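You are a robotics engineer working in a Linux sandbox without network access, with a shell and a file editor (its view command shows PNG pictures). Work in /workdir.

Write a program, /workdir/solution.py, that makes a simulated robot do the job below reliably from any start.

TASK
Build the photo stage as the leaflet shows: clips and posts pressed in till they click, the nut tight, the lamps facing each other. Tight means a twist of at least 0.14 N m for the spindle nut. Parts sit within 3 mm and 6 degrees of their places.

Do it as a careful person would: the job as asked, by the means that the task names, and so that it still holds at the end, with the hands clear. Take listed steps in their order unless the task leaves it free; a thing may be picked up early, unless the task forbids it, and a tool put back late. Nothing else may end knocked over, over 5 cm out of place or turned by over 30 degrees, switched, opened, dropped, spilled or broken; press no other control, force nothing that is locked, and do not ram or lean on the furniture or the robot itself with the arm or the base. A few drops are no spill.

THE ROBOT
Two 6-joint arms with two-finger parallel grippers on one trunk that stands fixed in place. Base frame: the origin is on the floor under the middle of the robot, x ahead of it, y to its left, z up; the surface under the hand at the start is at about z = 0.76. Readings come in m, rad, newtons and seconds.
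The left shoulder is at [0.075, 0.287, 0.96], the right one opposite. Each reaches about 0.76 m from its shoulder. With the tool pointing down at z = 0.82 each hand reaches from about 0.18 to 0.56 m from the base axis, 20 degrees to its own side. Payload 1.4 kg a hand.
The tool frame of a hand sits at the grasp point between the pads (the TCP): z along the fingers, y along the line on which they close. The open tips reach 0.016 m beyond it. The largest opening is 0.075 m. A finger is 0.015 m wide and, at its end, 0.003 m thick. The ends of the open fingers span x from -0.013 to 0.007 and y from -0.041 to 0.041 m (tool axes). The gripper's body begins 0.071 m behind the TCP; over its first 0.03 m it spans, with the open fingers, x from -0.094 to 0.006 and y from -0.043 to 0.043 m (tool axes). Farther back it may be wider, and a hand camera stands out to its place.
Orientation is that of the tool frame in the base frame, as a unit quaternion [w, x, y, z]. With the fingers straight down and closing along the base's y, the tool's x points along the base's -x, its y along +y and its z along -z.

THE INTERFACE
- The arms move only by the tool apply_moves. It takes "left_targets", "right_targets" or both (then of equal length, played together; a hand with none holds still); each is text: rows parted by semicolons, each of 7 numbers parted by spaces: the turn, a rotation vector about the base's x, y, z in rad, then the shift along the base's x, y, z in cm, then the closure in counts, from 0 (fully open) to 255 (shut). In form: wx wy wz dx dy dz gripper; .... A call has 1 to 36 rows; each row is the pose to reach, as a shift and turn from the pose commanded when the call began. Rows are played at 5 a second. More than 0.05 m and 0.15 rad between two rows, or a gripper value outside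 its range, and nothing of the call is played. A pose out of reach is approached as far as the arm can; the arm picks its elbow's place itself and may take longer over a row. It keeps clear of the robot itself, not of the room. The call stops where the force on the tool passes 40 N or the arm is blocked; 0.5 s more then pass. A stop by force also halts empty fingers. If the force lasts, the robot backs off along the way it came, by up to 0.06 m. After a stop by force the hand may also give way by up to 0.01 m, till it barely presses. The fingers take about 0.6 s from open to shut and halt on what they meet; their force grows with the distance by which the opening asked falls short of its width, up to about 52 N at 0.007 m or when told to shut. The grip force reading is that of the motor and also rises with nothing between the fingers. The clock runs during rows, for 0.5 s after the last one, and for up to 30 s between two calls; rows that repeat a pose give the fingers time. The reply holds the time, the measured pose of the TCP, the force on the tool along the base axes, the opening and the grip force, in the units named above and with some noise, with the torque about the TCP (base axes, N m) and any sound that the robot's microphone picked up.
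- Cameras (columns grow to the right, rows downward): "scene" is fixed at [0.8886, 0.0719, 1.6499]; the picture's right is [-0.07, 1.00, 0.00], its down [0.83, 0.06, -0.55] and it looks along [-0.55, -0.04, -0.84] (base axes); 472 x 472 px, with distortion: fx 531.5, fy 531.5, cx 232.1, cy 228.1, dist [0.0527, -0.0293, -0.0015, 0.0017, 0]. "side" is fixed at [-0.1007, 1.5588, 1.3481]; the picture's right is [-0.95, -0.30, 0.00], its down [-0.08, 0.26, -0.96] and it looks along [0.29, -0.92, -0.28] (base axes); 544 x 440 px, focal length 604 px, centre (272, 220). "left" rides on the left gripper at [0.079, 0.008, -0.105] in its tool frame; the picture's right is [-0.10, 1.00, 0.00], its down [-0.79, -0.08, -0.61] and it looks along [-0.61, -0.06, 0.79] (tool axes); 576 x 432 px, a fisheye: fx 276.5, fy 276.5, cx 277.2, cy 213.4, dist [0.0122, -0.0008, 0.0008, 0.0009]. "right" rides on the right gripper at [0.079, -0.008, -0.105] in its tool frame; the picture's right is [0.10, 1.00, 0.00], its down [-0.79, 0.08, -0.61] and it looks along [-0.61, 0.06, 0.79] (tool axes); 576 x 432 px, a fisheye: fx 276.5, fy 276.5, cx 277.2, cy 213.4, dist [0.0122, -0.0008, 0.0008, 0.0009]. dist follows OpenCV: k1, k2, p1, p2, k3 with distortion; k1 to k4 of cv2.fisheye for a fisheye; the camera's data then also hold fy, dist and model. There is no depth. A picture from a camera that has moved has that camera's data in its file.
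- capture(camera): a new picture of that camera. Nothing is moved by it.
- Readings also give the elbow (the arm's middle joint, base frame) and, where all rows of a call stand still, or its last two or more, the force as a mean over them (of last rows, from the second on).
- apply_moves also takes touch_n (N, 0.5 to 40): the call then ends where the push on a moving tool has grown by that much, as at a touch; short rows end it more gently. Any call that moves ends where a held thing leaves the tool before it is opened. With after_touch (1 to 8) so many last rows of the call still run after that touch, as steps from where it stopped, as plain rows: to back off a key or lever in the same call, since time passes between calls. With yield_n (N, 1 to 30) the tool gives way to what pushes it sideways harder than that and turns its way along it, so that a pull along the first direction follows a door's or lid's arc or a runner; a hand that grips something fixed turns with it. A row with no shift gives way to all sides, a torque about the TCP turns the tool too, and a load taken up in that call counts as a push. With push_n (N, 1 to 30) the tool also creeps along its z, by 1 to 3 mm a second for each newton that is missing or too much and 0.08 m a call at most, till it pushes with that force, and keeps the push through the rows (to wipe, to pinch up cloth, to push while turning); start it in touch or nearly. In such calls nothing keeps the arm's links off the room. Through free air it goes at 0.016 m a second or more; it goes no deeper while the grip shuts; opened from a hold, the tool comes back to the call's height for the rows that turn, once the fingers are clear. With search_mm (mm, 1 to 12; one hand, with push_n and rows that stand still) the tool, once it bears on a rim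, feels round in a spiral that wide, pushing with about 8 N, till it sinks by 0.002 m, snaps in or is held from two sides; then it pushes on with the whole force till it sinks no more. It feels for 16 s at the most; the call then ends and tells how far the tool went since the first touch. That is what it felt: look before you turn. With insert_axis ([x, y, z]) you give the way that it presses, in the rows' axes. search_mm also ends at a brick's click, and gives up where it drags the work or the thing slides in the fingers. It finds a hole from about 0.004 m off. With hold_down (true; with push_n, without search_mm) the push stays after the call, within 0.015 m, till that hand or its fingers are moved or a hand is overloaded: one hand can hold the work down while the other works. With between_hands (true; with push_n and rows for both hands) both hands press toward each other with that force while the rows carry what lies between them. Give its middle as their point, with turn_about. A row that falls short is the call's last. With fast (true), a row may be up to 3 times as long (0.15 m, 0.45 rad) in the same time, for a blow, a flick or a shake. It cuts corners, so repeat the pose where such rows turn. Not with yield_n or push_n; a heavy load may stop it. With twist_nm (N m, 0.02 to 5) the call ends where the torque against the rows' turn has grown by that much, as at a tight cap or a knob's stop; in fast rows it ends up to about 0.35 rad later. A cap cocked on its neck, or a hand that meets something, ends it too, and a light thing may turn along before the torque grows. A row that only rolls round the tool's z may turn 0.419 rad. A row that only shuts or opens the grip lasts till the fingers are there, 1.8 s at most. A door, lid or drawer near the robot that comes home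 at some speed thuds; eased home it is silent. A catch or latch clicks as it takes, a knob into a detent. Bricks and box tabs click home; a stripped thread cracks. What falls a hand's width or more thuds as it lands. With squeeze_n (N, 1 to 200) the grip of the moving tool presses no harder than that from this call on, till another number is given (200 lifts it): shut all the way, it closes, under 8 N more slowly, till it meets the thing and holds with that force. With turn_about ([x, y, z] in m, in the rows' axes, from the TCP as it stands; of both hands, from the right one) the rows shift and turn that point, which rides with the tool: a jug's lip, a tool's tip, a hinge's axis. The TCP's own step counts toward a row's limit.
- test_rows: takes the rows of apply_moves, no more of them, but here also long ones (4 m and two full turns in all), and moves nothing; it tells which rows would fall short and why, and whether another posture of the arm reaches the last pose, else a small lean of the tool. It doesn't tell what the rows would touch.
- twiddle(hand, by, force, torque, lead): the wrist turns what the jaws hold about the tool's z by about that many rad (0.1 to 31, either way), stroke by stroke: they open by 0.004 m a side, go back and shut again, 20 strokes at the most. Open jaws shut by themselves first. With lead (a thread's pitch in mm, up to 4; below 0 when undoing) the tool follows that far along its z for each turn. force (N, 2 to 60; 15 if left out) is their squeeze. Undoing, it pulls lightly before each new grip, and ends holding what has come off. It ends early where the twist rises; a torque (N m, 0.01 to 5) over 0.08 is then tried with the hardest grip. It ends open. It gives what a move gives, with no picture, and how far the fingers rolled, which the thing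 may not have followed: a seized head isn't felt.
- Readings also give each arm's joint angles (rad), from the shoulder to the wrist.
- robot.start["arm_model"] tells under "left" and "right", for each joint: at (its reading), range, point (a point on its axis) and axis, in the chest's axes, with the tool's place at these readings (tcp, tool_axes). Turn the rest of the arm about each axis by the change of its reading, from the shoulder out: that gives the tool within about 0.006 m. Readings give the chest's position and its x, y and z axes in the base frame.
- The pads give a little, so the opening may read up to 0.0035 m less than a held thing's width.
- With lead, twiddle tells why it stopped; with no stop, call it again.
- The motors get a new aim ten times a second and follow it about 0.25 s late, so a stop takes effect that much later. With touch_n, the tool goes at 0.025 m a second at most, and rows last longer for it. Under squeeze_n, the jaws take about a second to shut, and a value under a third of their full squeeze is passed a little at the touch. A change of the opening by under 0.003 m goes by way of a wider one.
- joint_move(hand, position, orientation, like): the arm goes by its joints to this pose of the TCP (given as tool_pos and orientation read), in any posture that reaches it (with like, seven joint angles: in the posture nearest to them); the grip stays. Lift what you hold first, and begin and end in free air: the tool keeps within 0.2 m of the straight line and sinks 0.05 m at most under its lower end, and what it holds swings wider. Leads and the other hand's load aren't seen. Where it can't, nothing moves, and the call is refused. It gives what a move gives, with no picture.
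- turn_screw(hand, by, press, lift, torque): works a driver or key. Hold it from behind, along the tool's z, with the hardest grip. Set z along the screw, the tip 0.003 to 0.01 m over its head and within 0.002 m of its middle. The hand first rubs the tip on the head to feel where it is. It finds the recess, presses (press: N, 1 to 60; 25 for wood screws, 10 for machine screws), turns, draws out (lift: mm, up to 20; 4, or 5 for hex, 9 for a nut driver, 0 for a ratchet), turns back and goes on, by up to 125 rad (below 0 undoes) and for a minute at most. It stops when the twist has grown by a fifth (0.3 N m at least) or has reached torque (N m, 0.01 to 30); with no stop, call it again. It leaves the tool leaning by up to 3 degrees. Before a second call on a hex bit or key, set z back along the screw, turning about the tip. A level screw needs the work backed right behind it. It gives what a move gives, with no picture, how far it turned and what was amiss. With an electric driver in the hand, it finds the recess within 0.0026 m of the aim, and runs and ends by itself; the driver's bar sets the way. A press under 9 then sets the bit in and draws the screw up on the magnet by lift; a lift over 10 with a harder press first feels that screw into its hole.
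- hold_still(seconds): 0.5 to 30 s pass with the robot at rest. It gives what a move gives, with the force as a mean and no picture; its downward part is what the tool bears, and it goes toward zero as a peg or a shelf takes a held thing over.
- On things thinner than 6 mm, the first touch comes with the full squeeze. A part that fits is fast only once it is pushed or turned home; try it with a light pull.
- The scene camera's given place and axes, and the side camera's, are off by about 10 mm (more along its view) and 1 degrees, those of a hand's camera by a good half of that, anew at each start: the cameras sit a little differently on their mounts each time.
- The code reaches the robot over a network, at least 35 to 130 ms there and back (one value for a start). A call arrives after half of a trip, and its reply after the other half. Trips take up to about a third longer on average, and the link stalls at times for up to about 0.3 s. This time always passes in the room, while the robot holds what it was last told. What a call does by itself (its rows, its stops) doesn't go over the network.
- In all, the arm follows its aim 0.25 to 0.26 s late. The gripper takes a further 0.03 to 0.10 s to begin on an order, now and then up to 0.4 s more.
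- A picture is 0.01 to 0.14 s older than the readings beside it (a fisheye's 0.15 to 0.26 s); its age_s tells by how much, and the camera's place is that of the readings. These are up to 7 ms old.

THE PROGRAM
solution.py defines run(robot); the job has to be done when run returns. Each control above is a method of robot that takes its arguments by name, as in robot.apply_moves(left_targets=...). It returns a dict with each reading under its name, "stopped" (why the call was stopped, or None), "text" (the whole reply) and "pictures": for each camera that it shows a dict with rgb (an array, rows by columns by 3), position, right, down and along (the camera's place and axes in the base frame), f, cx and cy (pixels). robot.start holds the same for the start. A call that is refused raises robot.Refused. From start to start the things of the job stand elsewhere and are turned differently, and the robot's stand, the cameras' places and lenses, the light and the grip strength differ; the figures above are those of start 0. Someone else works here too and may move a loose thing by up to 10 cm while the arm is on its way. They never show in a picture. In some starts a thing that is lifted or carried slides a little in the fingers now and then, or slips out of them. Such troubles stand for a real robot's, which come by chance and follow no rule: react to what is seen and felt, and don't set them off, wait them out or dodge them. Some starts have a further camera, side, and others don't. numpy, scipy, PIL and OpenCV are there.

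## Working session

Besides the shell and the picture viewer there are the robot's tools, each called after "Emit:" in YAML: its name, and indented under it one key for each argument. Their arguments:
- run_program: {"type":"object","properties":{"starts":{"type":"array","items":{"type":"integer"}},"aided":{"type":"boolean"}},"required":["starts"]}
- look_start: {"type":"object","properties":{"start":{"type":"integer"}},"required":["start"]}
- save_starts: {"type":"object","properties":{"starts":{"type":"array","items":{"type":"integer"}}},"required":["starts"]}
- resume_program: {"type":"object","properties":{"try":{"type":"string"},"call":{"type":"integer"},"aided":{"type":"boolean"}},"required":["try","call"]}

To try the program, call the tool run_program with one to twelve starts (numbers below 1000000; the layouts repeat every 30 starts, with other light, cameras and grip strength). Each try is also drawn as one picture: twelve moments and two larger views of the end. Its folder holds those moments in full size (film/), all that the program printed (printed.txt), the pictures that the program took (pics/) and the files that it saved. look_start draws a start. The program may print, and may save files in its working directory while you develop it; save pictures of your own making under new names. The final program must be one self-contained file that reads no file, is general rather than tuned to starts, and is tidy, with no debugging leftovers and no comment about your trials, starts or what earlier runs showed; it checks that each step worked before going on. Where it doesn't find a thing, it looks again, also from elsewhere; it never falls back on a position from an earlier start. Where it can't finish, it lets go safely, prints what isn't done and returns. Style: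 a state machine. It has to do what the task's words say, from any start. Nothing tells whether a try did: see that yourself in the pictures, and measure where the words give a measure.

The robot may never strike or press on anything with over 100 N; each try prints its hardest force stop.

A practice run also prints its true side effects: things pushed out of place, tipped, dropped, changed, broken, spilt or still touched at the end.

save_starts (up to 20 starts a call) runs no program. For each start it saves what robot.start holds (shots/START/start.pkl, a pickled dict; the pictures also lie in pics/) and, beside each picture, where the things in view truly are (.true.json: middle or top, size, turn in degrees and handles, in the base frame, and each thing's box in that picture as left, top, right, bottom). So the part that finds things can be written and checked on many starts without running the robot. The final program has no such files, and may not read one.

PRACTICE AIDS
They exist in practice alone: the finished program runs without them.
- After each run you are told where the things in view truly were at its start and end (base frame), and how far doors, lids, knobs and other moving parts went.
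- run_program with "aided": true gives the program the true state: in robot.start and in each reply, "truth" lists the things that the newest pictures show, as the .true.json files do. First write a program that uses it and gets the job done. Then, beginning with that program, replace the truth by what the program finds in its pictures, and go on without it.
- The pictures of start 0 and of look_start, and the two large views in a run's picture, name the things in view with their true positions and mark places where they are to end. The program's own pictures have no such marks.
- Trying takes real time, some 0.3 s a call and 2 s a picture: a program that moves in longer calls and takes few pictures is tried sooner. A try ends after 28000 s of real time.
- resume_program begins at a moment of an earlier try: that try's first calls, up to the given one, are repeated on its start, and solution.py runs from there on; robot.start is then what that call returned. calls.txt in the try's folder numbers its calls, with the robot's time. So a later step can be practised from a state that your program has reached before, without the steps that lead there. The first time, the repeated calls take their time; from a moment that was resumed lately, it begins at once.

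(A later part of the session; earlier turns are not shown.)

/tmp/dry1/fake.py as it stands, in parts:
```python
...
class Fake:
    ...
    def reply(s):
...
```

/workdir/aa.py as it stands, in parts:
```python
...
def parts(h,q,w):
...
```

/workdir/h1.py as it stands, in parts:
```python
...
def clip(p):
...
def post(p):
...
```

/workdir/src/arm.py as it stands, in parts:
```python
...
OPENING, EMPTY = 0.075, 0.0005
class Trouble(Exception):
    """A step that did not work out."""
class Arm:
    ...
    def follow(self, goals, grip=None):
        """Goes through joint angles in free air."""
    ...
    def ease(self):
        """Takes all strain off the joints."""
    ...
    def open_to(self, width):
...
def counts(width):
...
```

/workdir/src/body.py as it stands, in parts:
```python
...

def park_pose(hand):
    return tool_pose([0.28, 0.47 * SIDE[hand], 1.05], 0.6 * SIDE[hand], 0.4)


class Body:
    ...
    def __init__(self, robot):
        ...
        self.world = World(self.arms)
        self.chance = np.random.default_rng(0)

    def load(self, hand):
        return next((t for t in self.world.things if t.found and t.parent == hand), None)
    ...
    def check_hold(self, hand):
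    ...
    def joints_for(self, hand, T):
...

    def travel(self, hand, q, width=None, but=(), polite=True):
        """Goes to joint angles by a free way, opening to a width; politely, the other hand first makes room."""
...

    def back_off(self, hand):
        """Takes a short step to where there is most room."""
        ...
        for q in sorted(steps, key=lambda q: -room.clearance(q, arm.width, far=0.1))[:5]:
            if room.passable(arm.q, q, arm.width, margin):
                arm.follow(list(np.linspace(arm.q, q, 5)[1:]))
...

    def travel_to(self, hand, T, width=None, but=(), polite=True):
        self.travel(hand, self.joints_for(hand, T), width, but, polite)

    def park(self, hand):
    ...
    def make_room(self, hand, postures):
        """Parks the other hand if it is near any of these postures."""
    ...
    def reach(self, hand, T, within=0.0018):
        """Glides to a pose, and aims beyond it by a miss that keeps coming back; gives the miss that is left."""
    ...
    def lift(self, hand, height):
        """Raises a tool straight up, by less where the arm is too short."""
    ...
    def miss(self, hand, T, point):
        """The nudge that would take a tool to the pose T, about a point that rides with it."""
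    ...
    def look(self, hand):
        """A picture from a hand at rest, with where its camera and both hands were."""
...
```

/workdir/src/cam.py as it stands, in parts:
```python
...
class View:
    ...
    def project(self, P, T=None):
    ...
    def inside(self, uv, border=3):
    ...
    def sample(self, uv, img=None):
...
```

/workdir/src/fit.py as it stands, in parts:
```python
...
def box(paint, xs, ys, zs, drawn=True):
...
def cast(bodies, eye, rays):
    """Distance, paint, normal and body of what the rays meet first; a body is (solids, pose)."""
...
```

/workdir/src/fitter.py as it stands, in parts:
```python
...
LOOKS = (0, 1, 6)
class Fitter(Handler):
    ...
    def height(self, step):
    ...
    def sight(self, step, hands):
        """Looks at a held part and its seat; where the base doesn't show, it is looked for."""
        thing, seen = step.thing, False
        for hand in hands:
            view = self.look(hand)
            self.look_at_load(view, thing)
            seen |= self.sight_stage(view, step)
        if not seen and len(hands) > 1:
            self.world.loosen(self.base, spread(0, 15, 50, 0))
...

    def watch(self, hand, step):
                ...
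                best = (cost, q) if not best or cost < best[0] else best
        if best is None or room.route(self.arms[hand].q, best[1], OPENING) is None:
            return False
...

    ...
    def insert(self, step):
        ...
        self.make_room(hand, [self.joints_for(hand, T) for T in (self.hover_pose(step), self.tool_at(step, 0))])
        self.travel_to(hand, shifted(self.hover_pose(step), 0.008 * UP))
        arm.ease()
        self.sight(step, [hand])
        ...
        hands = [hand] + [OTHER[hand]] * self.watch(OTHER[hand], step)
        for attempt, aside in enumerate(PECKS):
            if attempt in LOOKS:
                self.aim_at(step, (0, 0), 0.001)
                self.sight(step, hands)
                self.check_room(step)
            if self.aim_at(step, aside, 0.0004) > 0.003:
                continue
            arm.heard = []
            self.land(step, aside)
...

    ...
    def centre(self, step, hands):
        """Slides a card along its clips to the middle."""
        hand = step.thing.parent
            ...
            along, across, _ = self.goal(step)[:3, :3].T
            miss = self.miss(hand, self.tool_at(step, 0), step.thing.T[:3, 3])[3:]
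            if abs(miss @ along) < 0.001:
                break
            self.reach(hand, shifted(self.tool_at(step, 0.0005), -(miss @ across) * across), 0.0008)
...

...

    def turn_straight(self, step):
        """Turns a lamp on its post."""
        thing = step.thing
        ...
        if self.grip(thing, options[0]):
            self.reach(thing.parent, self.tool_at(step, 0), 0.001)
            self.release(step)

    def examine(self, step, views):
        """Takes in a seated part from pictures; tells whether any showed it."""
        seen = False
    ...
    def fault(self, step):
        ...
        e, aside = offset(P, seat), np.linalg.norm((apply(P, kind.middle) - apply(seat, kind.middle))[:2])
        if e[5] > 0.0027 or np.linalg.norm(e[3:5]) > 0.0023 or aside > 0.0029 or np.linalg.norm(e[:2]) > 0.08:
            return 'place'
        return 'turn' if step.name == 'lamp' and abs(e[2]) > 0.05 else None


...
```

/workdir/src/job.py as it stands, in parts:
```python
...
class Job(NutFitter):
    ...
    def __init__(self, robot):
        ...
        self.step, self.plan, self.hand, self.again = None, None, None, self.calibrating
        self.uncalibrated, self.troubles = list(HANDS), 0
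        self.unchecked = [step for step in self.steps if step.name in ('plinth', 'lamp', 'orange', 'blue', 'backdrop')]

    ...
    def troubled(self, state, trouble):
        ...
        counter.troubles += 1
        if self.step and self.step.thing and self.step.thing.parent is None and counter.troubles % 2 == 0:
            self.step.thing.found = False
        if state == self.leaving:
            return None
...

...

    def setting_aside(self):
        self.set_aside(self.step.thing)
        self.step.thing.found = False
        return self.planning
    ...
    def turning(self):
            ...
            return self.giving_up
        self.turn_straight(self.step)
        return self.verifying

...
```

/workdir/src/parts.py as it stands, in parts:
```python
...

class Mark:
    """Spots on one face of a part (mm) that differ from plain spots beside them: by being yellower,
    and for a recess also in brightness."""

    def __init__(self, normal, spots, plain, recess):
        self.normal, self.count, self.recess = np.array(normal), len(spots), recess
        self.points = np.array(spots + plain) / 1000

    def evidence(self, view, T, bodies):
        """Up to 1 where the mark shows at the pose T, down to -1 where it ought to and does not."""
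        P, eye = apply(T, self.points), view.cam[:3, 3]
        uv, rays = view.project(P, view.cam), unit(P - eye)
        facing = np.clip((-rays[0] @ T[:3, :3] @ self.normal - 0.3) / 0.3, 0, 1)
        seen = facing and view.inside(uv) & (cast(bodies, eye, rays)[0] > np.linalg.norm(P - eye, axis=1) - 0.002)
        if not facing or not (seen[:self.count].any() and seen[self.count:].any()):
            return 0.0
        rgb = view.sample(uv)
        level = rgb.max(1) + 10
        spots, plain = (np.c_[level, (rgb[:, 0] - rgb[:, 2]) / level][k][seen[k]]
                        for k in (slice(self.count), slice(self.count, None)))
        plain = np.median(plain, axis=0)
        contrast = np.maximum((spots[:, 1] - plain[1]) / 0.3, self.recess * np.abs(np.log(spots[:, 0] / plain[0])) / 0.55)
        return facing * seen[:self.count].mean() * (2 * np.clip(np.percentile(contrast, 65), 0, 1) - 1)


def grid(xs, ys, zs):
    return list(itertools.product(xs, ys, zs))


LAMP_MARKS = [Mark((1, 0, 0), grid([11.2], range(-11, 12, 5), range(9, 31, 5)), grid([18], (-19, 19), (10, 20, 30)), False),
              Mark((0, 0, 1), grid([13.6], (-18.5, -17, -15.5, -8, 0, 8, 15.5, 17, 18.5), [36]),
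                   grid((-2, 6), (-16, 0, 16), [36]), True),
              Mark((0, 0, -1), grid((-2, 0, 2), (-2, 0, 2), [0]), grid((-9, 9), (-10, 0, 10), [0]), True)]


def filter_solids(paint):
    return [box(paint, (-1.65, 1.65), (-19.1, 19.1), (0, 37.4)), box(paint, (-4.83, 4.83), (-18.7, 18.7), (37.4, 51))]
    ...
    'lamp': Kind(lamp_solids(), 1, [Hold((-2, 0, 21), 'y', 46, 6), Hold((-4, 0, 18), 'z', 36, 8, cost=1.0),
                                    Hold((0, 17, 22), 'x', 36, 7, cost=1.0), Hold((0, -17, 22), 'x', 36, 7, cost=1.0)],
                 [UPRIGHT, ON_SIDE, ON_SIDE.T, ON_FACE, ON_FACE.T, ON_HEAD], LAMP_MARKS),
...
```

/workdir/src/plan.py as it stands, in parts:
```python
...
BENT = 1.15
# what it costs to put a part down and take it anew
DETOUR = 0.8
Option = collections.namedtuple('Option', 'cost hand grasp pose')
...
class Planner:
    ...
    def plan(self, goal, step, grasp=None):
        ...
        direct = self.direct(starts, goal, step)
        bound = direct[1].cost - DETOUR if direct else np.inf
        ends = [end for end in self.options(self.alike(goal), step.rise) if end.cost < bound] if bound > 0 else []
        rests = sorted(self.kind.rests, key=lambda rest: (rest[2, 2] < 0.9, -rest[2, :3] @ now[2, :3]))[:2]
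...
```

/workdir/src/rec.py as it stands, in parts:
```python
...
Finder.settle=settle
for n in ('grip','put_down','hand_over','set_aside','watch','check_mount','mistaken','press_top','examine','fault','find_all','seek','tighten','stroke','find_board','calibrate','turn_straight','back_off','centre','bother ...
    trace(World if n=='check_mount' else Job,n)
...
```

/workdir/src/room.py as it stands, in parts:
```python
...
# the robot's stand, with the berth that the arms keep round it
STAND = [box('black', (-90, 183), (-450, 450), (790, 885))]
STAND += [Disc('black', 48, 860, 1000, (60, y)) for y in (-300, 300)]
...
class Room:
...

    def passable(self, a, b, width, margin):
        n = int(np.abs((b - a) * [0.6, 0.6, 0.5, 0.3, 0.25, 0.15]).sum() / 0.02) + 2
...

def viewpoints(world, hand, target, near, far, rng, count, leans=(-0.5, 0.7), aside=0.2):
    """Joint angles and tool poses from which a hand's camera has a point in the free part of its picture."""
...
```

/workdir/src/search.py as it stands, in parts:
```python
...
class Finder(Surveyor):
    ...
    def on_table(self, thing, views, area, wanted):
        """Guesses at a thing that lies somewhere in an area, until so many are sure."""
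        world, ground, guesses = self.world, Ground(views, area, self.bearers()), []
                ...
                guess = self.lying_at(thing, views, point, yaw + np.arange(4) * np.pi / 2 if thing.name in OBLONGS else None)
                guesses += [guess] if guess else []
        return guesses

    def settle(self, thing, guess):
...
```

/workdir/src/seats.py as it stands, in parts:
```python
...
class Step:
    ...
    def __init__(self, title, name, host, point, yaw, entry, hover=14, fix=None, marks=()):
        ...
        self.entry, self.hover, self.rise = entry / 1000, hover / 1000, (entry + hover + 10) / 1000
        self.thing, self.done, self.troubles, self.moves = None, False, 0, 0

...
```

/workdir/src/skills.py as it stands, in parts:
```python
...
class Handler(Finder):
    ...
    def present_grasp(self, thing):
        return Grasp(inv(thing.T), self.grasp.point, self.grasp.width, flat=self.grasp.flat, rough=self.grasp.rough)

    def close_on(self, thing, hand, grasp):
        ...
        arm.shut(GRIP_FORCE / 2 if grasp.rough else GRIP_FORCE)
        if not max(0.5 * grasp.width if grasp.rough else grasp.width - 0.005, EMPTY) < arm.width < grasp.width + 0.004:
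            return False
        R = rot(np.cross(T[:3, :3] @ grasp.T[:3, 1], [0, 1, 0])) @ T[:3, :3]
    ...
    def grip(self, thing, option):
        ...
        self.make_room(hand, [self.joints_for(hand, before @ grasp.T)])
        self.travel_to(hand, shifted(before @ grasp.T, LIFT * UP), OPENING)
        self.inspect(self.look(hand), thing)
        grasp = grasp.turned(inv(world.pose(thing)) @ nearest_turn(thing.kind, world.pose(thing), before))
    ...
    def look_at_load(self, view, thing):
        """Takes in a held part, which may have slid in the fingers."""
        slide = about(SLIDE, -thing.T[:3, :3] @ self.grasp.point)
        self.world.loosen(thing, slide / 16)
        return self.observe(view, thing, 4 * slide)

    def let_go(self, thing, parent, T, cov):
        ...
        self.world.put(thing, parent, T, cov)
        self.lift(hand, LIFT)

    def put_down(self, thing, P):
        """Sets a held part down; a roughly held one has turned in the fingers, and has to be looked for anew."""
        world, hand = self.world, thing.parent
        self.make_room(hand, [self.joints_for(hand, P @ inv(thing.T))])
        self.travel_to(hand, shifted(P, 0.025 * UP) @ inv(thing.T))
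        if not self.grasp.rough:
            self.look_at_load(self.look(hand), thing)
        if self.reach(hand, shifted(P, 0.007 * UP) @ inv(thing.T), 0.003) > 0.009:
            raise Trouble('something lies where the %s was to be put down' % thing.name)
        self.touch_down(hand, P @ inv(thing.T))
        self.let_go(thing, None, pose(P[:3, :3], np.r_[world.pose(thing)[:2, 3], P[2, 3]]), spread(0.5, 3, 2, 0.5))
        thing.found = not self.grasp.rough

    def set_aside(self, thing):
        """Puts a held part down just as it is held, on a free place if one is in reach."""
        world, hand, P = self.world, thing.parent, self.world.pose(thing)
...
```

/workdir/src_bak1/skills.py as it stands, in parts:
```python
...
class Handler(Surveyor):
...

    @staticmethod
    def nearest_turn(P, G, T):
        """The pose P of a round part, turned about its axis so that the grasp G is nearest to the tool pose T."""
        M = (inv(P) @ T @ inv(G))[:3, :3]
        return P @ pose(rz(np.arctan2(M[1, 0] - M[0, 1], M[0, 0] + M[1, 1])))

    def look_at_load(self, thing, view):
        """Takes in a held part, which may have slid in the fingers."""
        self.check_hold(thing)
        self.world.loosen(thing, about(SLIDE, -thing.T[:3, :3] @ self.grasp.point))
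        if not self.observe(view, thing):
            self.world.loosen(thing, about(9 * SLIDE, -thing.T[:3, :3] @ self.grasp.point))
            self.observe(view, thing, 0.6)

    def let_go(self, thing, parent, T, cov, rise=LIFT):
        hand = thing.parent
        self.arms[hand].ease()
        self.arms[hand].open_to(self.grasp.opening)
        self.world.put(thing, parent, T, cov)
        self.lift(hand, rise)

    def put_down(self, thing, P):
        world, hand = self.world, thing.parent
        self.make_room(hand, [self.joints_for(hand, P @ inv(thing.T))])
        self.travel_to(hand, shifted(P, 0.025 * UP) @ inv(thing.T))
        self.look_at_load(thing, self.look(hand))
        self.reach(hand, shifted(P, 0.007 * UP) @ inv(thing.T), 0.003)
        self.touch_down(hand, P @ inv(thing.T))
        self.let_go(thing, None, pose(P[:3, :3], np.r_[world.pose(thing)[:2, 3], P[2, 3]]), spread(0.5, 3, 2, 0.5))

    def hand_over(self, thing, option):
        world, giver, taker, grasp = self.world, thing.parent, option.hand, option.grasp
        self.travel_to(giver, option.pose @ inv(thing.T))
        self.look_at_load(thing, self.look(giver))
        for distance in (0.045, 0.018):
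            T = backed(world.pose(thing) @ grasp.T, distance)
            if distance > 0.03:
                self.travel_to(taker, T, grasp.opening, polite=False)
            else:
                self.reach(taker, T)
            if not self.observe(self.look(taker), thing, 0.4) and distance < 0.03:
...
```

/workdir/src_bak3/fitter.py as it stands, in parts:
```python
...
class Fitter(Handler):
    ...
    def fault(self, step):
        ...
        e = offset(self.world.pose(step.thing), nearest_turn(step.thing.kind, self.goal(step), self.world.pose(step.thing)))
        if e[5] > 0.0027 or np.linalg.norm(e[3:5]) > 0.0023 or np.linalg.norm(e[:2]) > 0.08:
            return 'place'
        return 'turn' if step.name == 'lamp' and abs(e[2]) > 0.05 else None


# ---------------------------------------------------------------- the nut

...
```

```bash
cd /workdir && cp -r src src_bak4 && cat > ed.py <<'E'
from sub import sub
# ---- marks
s=open('/workdir/src/parts.py').read()
a,b=s.index('class Mark:'),s.index('def filter_solids')
s=s[:a]+'''class Mark:
    """Spots on one face of a part that differ from the plain surface beside them: by being yellower, or by a step
    in brightness that is steeper than the surface's own shading. A row holds a spot and two plain points (mm)."""

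    def __init__(self, normal, rows, step):
        self.normal, self.points, self.step = np.array(normal), np.reshape(rows, (-1, 3)) / 1000, step

    def evidence(self, view, T, bodies):
        """Up to 1 where the mark shows at the pose T, down to -1 where it ought to and does not."""
        P, eye = apply(T, self.points), view.cam[:3, 3]
        uv, rays = view.project(P, view.cam), unit(P - eye)
        facing = np.clip((-rays[0] @ T[:3, :3] @ self.normal - 0.25) / 0.3, 0, 1)
        if not facing:
            return 0.0
        seen = view.inside(uv) & (cast(bodies, eye, rays)[0] > np.linalg.norm(P - eye, axis=1) - 0.002)
        seen = seen.reshape(-1, 3).all(1)
        if not seen.any():
            return 0.0
        rgb = view.sample(uv).reshape(-1, 3, 3)[seen]
        level = rgb.max(2) + 10
        yellow, steps = (rgb[..., 0] - rgb[..., 2]) / level, np.abs(np.diff(np.log(level)))
        contrast = np.maximum((yellow[:, 0] - yellow[:, 1]) / 0.3, (steps[:, 0] - steps[:, 1]) / self.step)
        return facing * seen.mean() * (2 * np.clip(np.percentile(contrast, 60), 0, 1) - 1)


# the lens, the slot on top, and the hole underneath
LAMP_MARKS = [Mark((1, 0, 0), [[(11.2, y, z)] + [(18, np.copysign(19, y), z)] * 2
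                               for y in range(-11, 12, 5) for z in range(9, 31, 5)], np.inf),
              Mark((0, 0, 1), [[(x, y, 36) for x in (13.6, 8, 3)] for y in (-18.5, -17, -15.5, -8, 0, 8, 15.5, 17, 18.5)], 0.4),
              Mark((0, 0, -1), [[r * rz(k * np.pi / 4)[:, 0] for r in (1.5, 7, 11)] for k in range(8)], 0.33)]


'''+s[b:]
open('/workdir/src/parts.py','w').write(s)
sub('parts',"""Hold((0, 17, 22), 'x', 36, 7, cost=1.0), Hold((0, -17, 22), 'x', 36, 7, cost=1.0)],""",
 """Hold((0, 17, 22), 'x', 36, 7, cost=2.3), Hold((0, -17, 22), 'x', 36, 7, cost=2.3)],""")
# ---- room
sub('room',"""STAND = [box('black', (-90, 183), (-450, 450), (790, 885))]""",
 """STAND = [box('black', (-90, 183), (-450, 450), (790, 885)), box('black', (-90, 12), (-70, 70), (885, 1600))]""")
s=open('/workdir/src/room.py').read()
a,b=s.index('    def passable('),s.index('def viewpoints')
s=s[:a]+'''    @staticmethod
    def all_along(a, b, test):
        """Whether a test holds all the way from some joint angles to others."""
        n = int(np.abs((b - a) * [0.6, 0.6, 0.5, 0.3, 0.25, 0.15]).sum() / 0.02) + 2
        return test(b) and all(test(a + (b - a) * i / n) for i in sorted(range(1, n), key=lambda i: -(i & -i)))

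    def route(self, a, b, width, berth):
        """Corners of a free way between two sets of joint angles, or None. It may be as tight as its ends are,
        but away from them it widens to the berth if it can."""
        ends = []
        for q in (a, b):
            room = self.clearance(q, width)
            ends.append((self.world.rough_tool(self.hand, q), min(0.8 * room, 0.02) if room > 0 else 1.3 * room - 0.001))

        def roomy(q):
            T = self.world.rough_tool(self.hand, q)
            need = min([berth] + [least + widening * np.dot(gap(T, end), (1, 0.1)) for end, least in ends])
            return self.clearance(q, width, T, berth) >= need

        for widening, tries in ((0.25, 150), (0.1, 200), (0.03, 200), (0.0, 500)):
            way = grow(a, b, lambda p, q: leeway(q) > -0.03 and self.all_along(p, q, roomy), tries)
            if way:
                return way
        return None


def grow(a, b, free, tries):
    """Grows trees of free moves from two sets of joint angles, first upward and then by chance, till they meet."""
    if free(a, b):
        return [a, b]
    trees = [[[q]] + [[q, q + i * RAISE] for i in (0.15, 0.35, 0.6) if free(q, q + i * RAISE)] for q in (a, b)]
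    for first, last in sorted(itertools.product(*trees), key=lambda ends: ends[1][-1][3] + ends[0][-1][3]):
        if free(first[-1], last[-1]):
            return first + last[::-1]
    rng = np.random.default_rng(0)
    for i in range(tries):
        tree, others = trees[i % 2], trees[1 - i % 2]
        branch = tree[rng.integers(len(tree))]
        q = branch[-1] + rng.choice([0.1, 0.2, 0.4]) * (rng.normal(0, 1, 6) + 0.4 * RAISE)
        if leeway(q) > 0.03 and free(branch[-1], q):
            tree.append(branch + [q])
            other = min(others, key=lambda way: np.abs(way[-1] - q)[:5].sum())
            if free(q, other[-1]):
                way = (tree[-1] + other[::-1])[::1 - 2 * (i % 2)]
                for k in range(len(way) - 2, 0, -1):
                    if free(way[k - 1], way[k + 1]):
                        del way[k]
                return way
    return None


'''+s[b:]
open('/workdir/src/room.py','w').write(s)
# ---- body
sub('body','''def park_pose(hand):''','''class Bumped(Trouble):
    """A hand has met something on its way."""


def park_pose(hand):''')
sub('body','''        self.chance = np.random.default_rng(0)
''','''        self.chance = np.random.default_rng(0)
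        self.berth = 0.025
''')
s=open('/workdir/src/body.py').read()
a,b=s.index('    def travel(self'),s.index('    def back_off')
s=s[:a]+'''    def travel(self, hand, q, width=None, polite=True):
        """Goes to joint angles by a free way, and opens to a width: at the end, if there is little room at the start.
        Politely, the other hand first makes room."""
        arm, room = self.arms[hand], Room(self.world, hand)
        early = width and room.clearance(arm.q, width) > min(0.015, room.clearance(arm.q, arm.width) - 0.001)
        if polite:
            self.make_room(hand, [q])
        for _ in range(3):
            goals = self.way_to(hand, q, max(arm.width, width if early else 0), polite)
            done = arm.follow(goals, counts(width) if early else None)
            self.world.age()
            self.check_hold(hand)
            if done:
                self.check_arrival(hand, goals)
                break
            self.back_off(hand)
        if gap(forward(hand, arm.q), forward(hand, q))[0] > 0.025:
            raise Trouble('the %s hand was stopped on its way' % hand)
        if width and not early:
            arm.open_to(width)

    def way_to(self, hand, q, width, polite):
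        """The joint angles, row by row, of a free way that slows down at its corners."""
        start = self.arms[hand].q
        way = Room(self.world, hand).route(start, q, width, self.berth)
        if way is None and polite:
            self.park(OTHER[hand])
            way = Room(self.world, hand).route(start, q, width, self.berth)
        if way is None:
            raise Trouble('no free way for the %s hand' % hand)
        goals = []
        for a, b in zip(way, way[1:]):
            n = int(np.abs((b - a) * [0.5, 0.5, 0.45, 0.25, 0.2, 0.2]).max() / 0.026) + 2
            goals += [a + (b - a) * (0.5 - 0.5 * np.cos(np.pi * (i + 1) / n)) for i in range(n)]
        return goals

    def check_arrival(self, hand, goals):
        """Takes any strain off an arm that has gone through these goals; if it was held up, it goes back along them."""
        arm = self.arms[hand]
        if np.abs(arm.strain).max() < 0.02:
            return
        force = np.linalg.norm(arm.reply[hand + '_wrist_force'])
        arm.ease()
        away = np.array([np.dot(gap(forward(hand, q), forward(hand, arm.q)), (1, 0.1)) for q in goals])
        if force > 7 or away[-1] > 0.02:
            back = [goals[k] for k in range(away.argmin(), -1, -1) if away[k] < 0.07]
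            arm.follow([arm.q] + back)
            self.berth = min(self.berth + 0.01, 0.045)
            raise Bumped('the %s hand has met something on its way' % hand)

'''+s[b:]
open('/workdir/src/body.py','w').write(s)
sub('body',"if room.passable(arm.q, q, arm.width, margin):","if room.all_along(arm.q, q, lambda q: room.clearance(q, arm.width) >= margin):")
sub('body','''    def travel_to(self, hand, T, width=None, but=(), polite=True):
        self.travel(hand, self.joints_for(hand, T), width, but, polite)
''','''    def travel_to(self, hand, T, width=None, polite=True):
        self.travel(hand, self.joints_for(hand, T), width, polite)

    def travel_over(self, hand, T, least):
        """Goes to some way over a pose, and by a little more where the arm is long enough."""
        heights = [h for h in least + np.array([0.018, 0.012, 0.006])
                   if leeway(self.world.joints_for(hand, shifted(T, h * UP))) > 0.03]
        self.travel_to(hand, shifted(T, max(heights, default=least) * UP))
''')
# ---- plan
sub('plan',"""        bound = direct[1].cost - DETOUR if direct else np.inf
""","""        bound = direct[1].cost + max(direct[0].grasp.cost - 1, 0) - DETOUR if direct else np.inf
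""")
sub('plan',"""# what it costs to put a part down and take it anew
""","""# what it costs to put a part down and take it anew; a grasp that costs over 1 is shaky, and may be worth that
""")
# ---- skills
sub('skills',"Grasp(inv(thing.T), self.grasp.point, self.grasp.width, flat=self.grasp.flat, rough=self.grasp.rough)",
 "Grasp(inv(thing.T), self.grasp.point, self.grasp.width, self.grasp.cost, self.grasp.flat, self.grasp.rough)")
sub('skills',"""        if not max(0.5 * grasp.width if grasp.rough else grasp.width - 0.005, EMPTY) < arm.width < grasp.width + 0.004:
""","""        under, over = (0.5 * grasp.width, 0.004) if grasp.rough else (0.005, 0.002)
        if not max(grasp.width - under, EMPTY) < arm.width < grasp.width + over:
""")
sub('skills',"""        self.travel_to(hand, shifted(before @ grasp.T, LIFT * UP), OPENING)
""","""        q = self.joints_for(hand, shifted(before @ grasp.T, LIFT * UP))
        self.travel(hand, q, OPENING if Room(world, hand, other=False).clearance(q, OPENING) > 0.008 else grasp.opening)
""")
sub('skills','''        """Takes in a held part, which may have slid in the fingers."""
        slide = about(SLIDE, -thing.T[:3, :3] @ self.grasp.point)
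        self.world.loosen(thing, slide / 16)
        return self.observe(view, thing, 4 * slide)
''','''        """Takes in a held part, which may have slid in the fingers or swung round between them."""
        held, pivot = thing.T, apply(thing.T, self.grasp.point)
        swings = [pose(ry(a), pivot - ry(a) @ pivot) @ held for a in np.radians([-45, -30, -15, 15, 30, 45])]
        best, swung = 1.2 * self.world.match(view, thing, move=4 * self.slide(thing)).score + 0.02, held
        for thing.T in swings:
            match = self.world.match(view, thing, move=self.slide(thing))
            if match.quality > 0.6 and match.count > 40 and match.score > best:
                best, swung = match.score, thing.T
        thing.T = swung
        self.world.loosen(thing, self.slide(thing) / (16 if swung is held else 1))
        return self.observe(view, thing, 4 * self.slide(thing))

    def slide(self, thing):
        return about(SLIDE, -thing.T[:3, :3] @ self.grasp.point)
''')
sub('skills',"""        self.travel_to(hand, shifted(P, 0.025 * UP) @ inv(thing.T))
""","""        self.travel_over(hand, P @ inv(thing.T), 0.022)
""")
# ---- fitter
sub('fitter',"""        thing, seen = step.thing, False
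        for hand in hands:
            view = self.look(hand)
            self.look_at_load(view, thing)
            seen |= self.sight_stage(view, step)
""","""        thing, seen, held = step.thing, False, step.thing.T
        for hand in hands:
            view = self.look(hand)
            self.look_at_load(view, thing)
            seen |= self.sight_stage(view, step)
        if gap(thing.T, held)[1] > 0.2 and self.height(step) > step.entry / 2:
            raise Trouble('the %s has swung round in the fingers' % step.title)
""")
sub('fitter',"room.route(self.arms[hand].q, best[1], OPENING) is None","room.route(self.arms[hand].q, best[1], OPENING, self.berth) is None")
sub('fitter',"""        self.travel_to(hand, shifted(self.hover_pose(step), 0.008 * UP))
""","""        self.travel_over(hand, self.hover_pose(step), 0.008)
""")
sub('fitter',"""        for attempt, aside in enumerate(PECKS):
            if attempt in LOOKS:
                self.aim_at(step, (0, 0), 0.001)
                self.sight(step, hands)
                self.check_room(step)
            if self.aim_at(step, aside, 0.0004) > 0.003:
                continue
""","""        misses = 0
        for attempt, aside in enumerate(PECKS):
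            if attempt in LOOKS or misses:
                self.aim_at(step, (0, 0), 0.001)
                self.sight(step, hands)
                self.check_room(step)
            misses = (misses + 1) * (self.aim_at(step, aside, 0.0004) > 0.003)
            if misses > 1:
                raise Trouble('the %s cannot be lined up with its seat' % step.title)
            if misses:
                continue
""")
sub('fitter','''        """Slides a card along its clips to the middle."""''','''        """Slides a card along its clips to the middle, and stands it upright."""''')
sub('fitter',"""            miss = self.miss(hand, self.tool_at(step, 0), step.thing.T[:3, 3])[3:]
            if abs(miss @ along) < 0.001:
""","""            turn, miss = self.miss(hand, self.tool_at(step, 0), step.thing.T[:3, 3]).reshape(2, 3)
            if abs(miss @ along) < 0.001 and abs(turn @ along) < 0.013:
""")
sub('fitter','''    def turn_straight(self, step):
        """Turns a lamp on its post."""''','''    def set_right(self, step):
        """Turns a lamp on its post, or stands a leaning card upright; gives the hand that went to do it."""''')
sub('fitter',"""            self.reach(thing.parent, self.tool_at(step, 0), 0.001)
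            self.release(step)
""","""            self.reach(thing.parent, self.tool_at(step, 0), 0.001)
            self.release(step)
            step.rightings += 1
        return options[0].hand
""")
sub('fitter',"""        if e[5] > 0.0027 or np.linalg.norm(e[3:5]) > 0.0023 or aside > 0.0029 or np.linalg.norm(e[:2]) > 0.08:
            return 'place'
        return 'turn' if step.name == 'lamp' and abs(e[2]) > 0.05 else None
""","""        if e[5] > 0.0027 or np.linalg.norm(e[3:5]) > 0.0023 or np.linalg.norm(e[:2]) > 0.08:
            return 'place'
        if step.name == 'backdrop':
            return 'turn' if aside > (0.0021 if step.rightings < 3 else 0.0029) else None
        return 'place' if aside > 0.0029 else 'turn' if step.name == 'lamp' and abs(e[2]) > 0.05 else None
""")
sub('seats',"self.thing, self.done, self.troubles, self.moves = None, False, 0, 0","self.thing, self.done, self.troubles, self.moves, self.rightings = None, False, 0, 0, 0")
sub('rec',"'turn_straight'","'set_right','way_to','find_base'")
# ---- search
sub('search',"""                guesses += [guess] if guess else []
        return guesses
""","""                if guess:
                    beyond = np.abs(apply(inv(self.board.T), point)[:2]) - (0.16, 0.32)
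                    guess.handicap += max(np.linalg.norm(np.maximum(beyond, 0)) - 0.11, 0) + 0.06 * (len(guess.fits) < 2)
                    guesses.append(guess)
        return guesses
""")
sub('search','''"""Guesses at a thing that lies somewhere in an area, until so many are sure."""''',
'''"""Guesses at a thing that lies somewhere in an area, until so many are sure. One far from the board,
        or in one picture alone, is likelier to be something else."""''')
# ---- job
sub('job',"        self.turn_straight(self.step)\n","        self.hand = self.set_right(self.step)\n")
sub('job',"""        if self.step and self.step.thing and self.step.thing.parent is None and counter.troubles % 2 == 0:
            self.step.thing.found = False
""","""        self.shaken |= isinstance(trouble, Bumped) and self.board.found
        thing = self.step and self.step.thing
        if thing and thing.parent is None and counter.troubles % 2 == 0:
            thing.found = False
        if thing and not thing.found and not self.step.done:
            self.again = self.planning
        if thing and thing.parent in HANDS:
            self.again = self.setting_aside if counter.troubles == 4 and len(thing.kind.rests) > 1 else self.planning
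""")
sub('job',"self.uncalibrated, self.troubles = list(HANDS), 0","self.uncalibrated, self.troubles, self.shaken = list(HANDS), 0, False")
sub('job',"""                self.lift(hand, LIFT)
        return self.again
""","""                self.lift(hand, LIFT)
        return self.regaining if self.shaken else self.again

    def regaining(self):
        \"\"\"After a bump, looks at what a hand holds and where the base is; if that has moved, so may all else.\"\"\"
        self.shaken, before = False, self.base.T
        for hand in filter(self.load, HANDS):
            self.look_at_load(self.look(hand), self.load(hand))
        self.world.loosen(self.base, spread(0, 5, 15, 0))
        self.find_base(min(HANDS, key=lambda hand: bool(self.load(hand))))
        self.shots = []
        if gap(self.base.T, before)[0] > 0.008:
            for thing in self.things:
                thing.found &= thing.parent is not None
            self.find_all()
        return self.again
""")
sub('job',"""    def setting_aside(self):
        self.set_aside""","""    def setting_aside(self):
        self.again = self.planning
        self.set_aside""")
E
python ed.py && ./build.sh && grep -n "but\b" src/body.py src/skills.py src/fitter.py src/survey.py | head; ./py u4.py | tail -14
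```

```text
src/body.py:33:        """Forgets a thing but for where it was last, and gives the trouble to raise."""
start19 729 q 0.77 true 1 [0.   0.   0.37] rival 5 [ 0.   -0.22  0.  ] null [ 0.   -0.85  0.  ]
start19 732 q 0.76 true 1 [0.   0.   0.21] rival 5 [ 0.   -0.08  0.  ] null [ 0.   -0.84  0.  ]
start19 743 q 0.66 true 1 [0.   0.   0.56] rival 5 [ 0.   -0.33  0.  ] null [ 0.   -0.97  0.  ]
start19 750 q 0.66 true 1 [0.   0.   0.54] rival 6 [ 0.   0.  -0.2] null [ 0.   -0.87  0.  ]
start19 752 q 0.52 true 5 [ 0.    0.   -0.81] rival 1 [0.   0.31 0.  ] null [-0.94  0.    0.  ]
start19 768 q 0.64 true 1 [0.   0.   0.53] rival 5 [ 0.   -0.35  0.  ] null [ 0.   -0.59  0.  ]
start19 770 q 0.50 true 5 [ 0.    0.   -0.84] rival 1 [0. 1. 0.] null [-0.85  0.    0.  ]
start24 935 q 0.57 true 0 [ 0.   -0.84  0.  ] rival 4 [0.   0.54 0.  ] null 
start24 942 q 0.55 true 4 [0. 1. 0.] rival 1 [0. 0. 0.] null [ 0.   -0.44  0.  ]
start24 945 q 0.57 true 4 [0. 1. 0.] rival 1 [0. 0. 0.] null [ 0.   -0.75  0.  ]
start24 956 q 0.53 true 4 [0. 1. 0.] rival 1 [0. 0. 0.] null [ 0.   -0.64  0.  ]
start24 967 q 0.83 true 4 [0. 0. 0.] rival 0 [0. 0. 0.] null [0. 0. 0.]
start24 999 q 0.52 true 4 [0. 1. 0.] rival 1 [0. 0. 0.] null [ 0. -1.  0.]
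213 rival-true pct [-1.63 -1.    0.    0.    0.21  1.84] >0.3: 5
```

```bash
cd /workdir; ls; wc -l src/*.py; cat build.sh; nproc; free -g
```

```text
aa.py
build.sh
calls.py
cr.py
cr2.py
crop.py
d1.py
dev.py
ed.py
fake.py
g1.pkl
g1.py
g10.py
g11.py
g2.py
g3.py
g4.py
g5.py
g6.pkl
g6.py
g7.py
g8.pkl
g8.py
g9.py
h1.py
h2.py
h3.py
js.py
k1.py
lg.py
lm.py
log.pkl
lq.py
m2.py
mkres.py
mont.py
n1.py
ov.py
p1.py
p2.py
pd.py
pics
plot.py
pp.py
py
q1.py
q2.py
q3.py
q4.py
qq.py
r1.py
r2.py
r3.py
r4.py
runs
sh.py
shots
sl.py
solution.py
src
src_bak1
src_bak2
src_bak3
src_bak4
src_old
st.py
start0
sub.py
sv.py
t1.py
t2.py
t3.py
tb.py
tm.py
tt.py
tv.sh
u1.py
u2.py
u3.py
u4.py
u5.py
u6.py
u7.py
v
   166 src/arm.py
   247 src/body.py
    80 src/cam.py
    47 src/e1.py
    49 src/e2.py
   103 src/e3.py
    31 src/e4.py
    81 src/e5.py
    71 src/e6.py
    59 src/find.py
   308 src/fit.py
   372 src/fitter.py
   157 src/ground.py
   243 src/job.py
   198 src/kin.py
   164 src/parts.py
   325 src/plan.py
   135 src/rec.py
   141 src/room.py
   198 src/search.py
    33 src/seats.py
   148 src/skills.py
    10 src/state.py
   106 src/survey.py
   170 src/world.py
  3642 total
#!/bin/bash
cd /workdir/src; cat kin.py cam.py fit.py parts.py arm.py world.py find.py ground.py room.py plan.py seats.py body.py survey.py search.py skills.py fitter.py job.py $(for f in "$@"; do echo $f.py; done) > ../solution.py; cd ..; python -c "import solution"
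2
               total        used        free      shared  buff/cache   available
Mem:               3           0           2           0           0           3
Swap:              0           0           0
```

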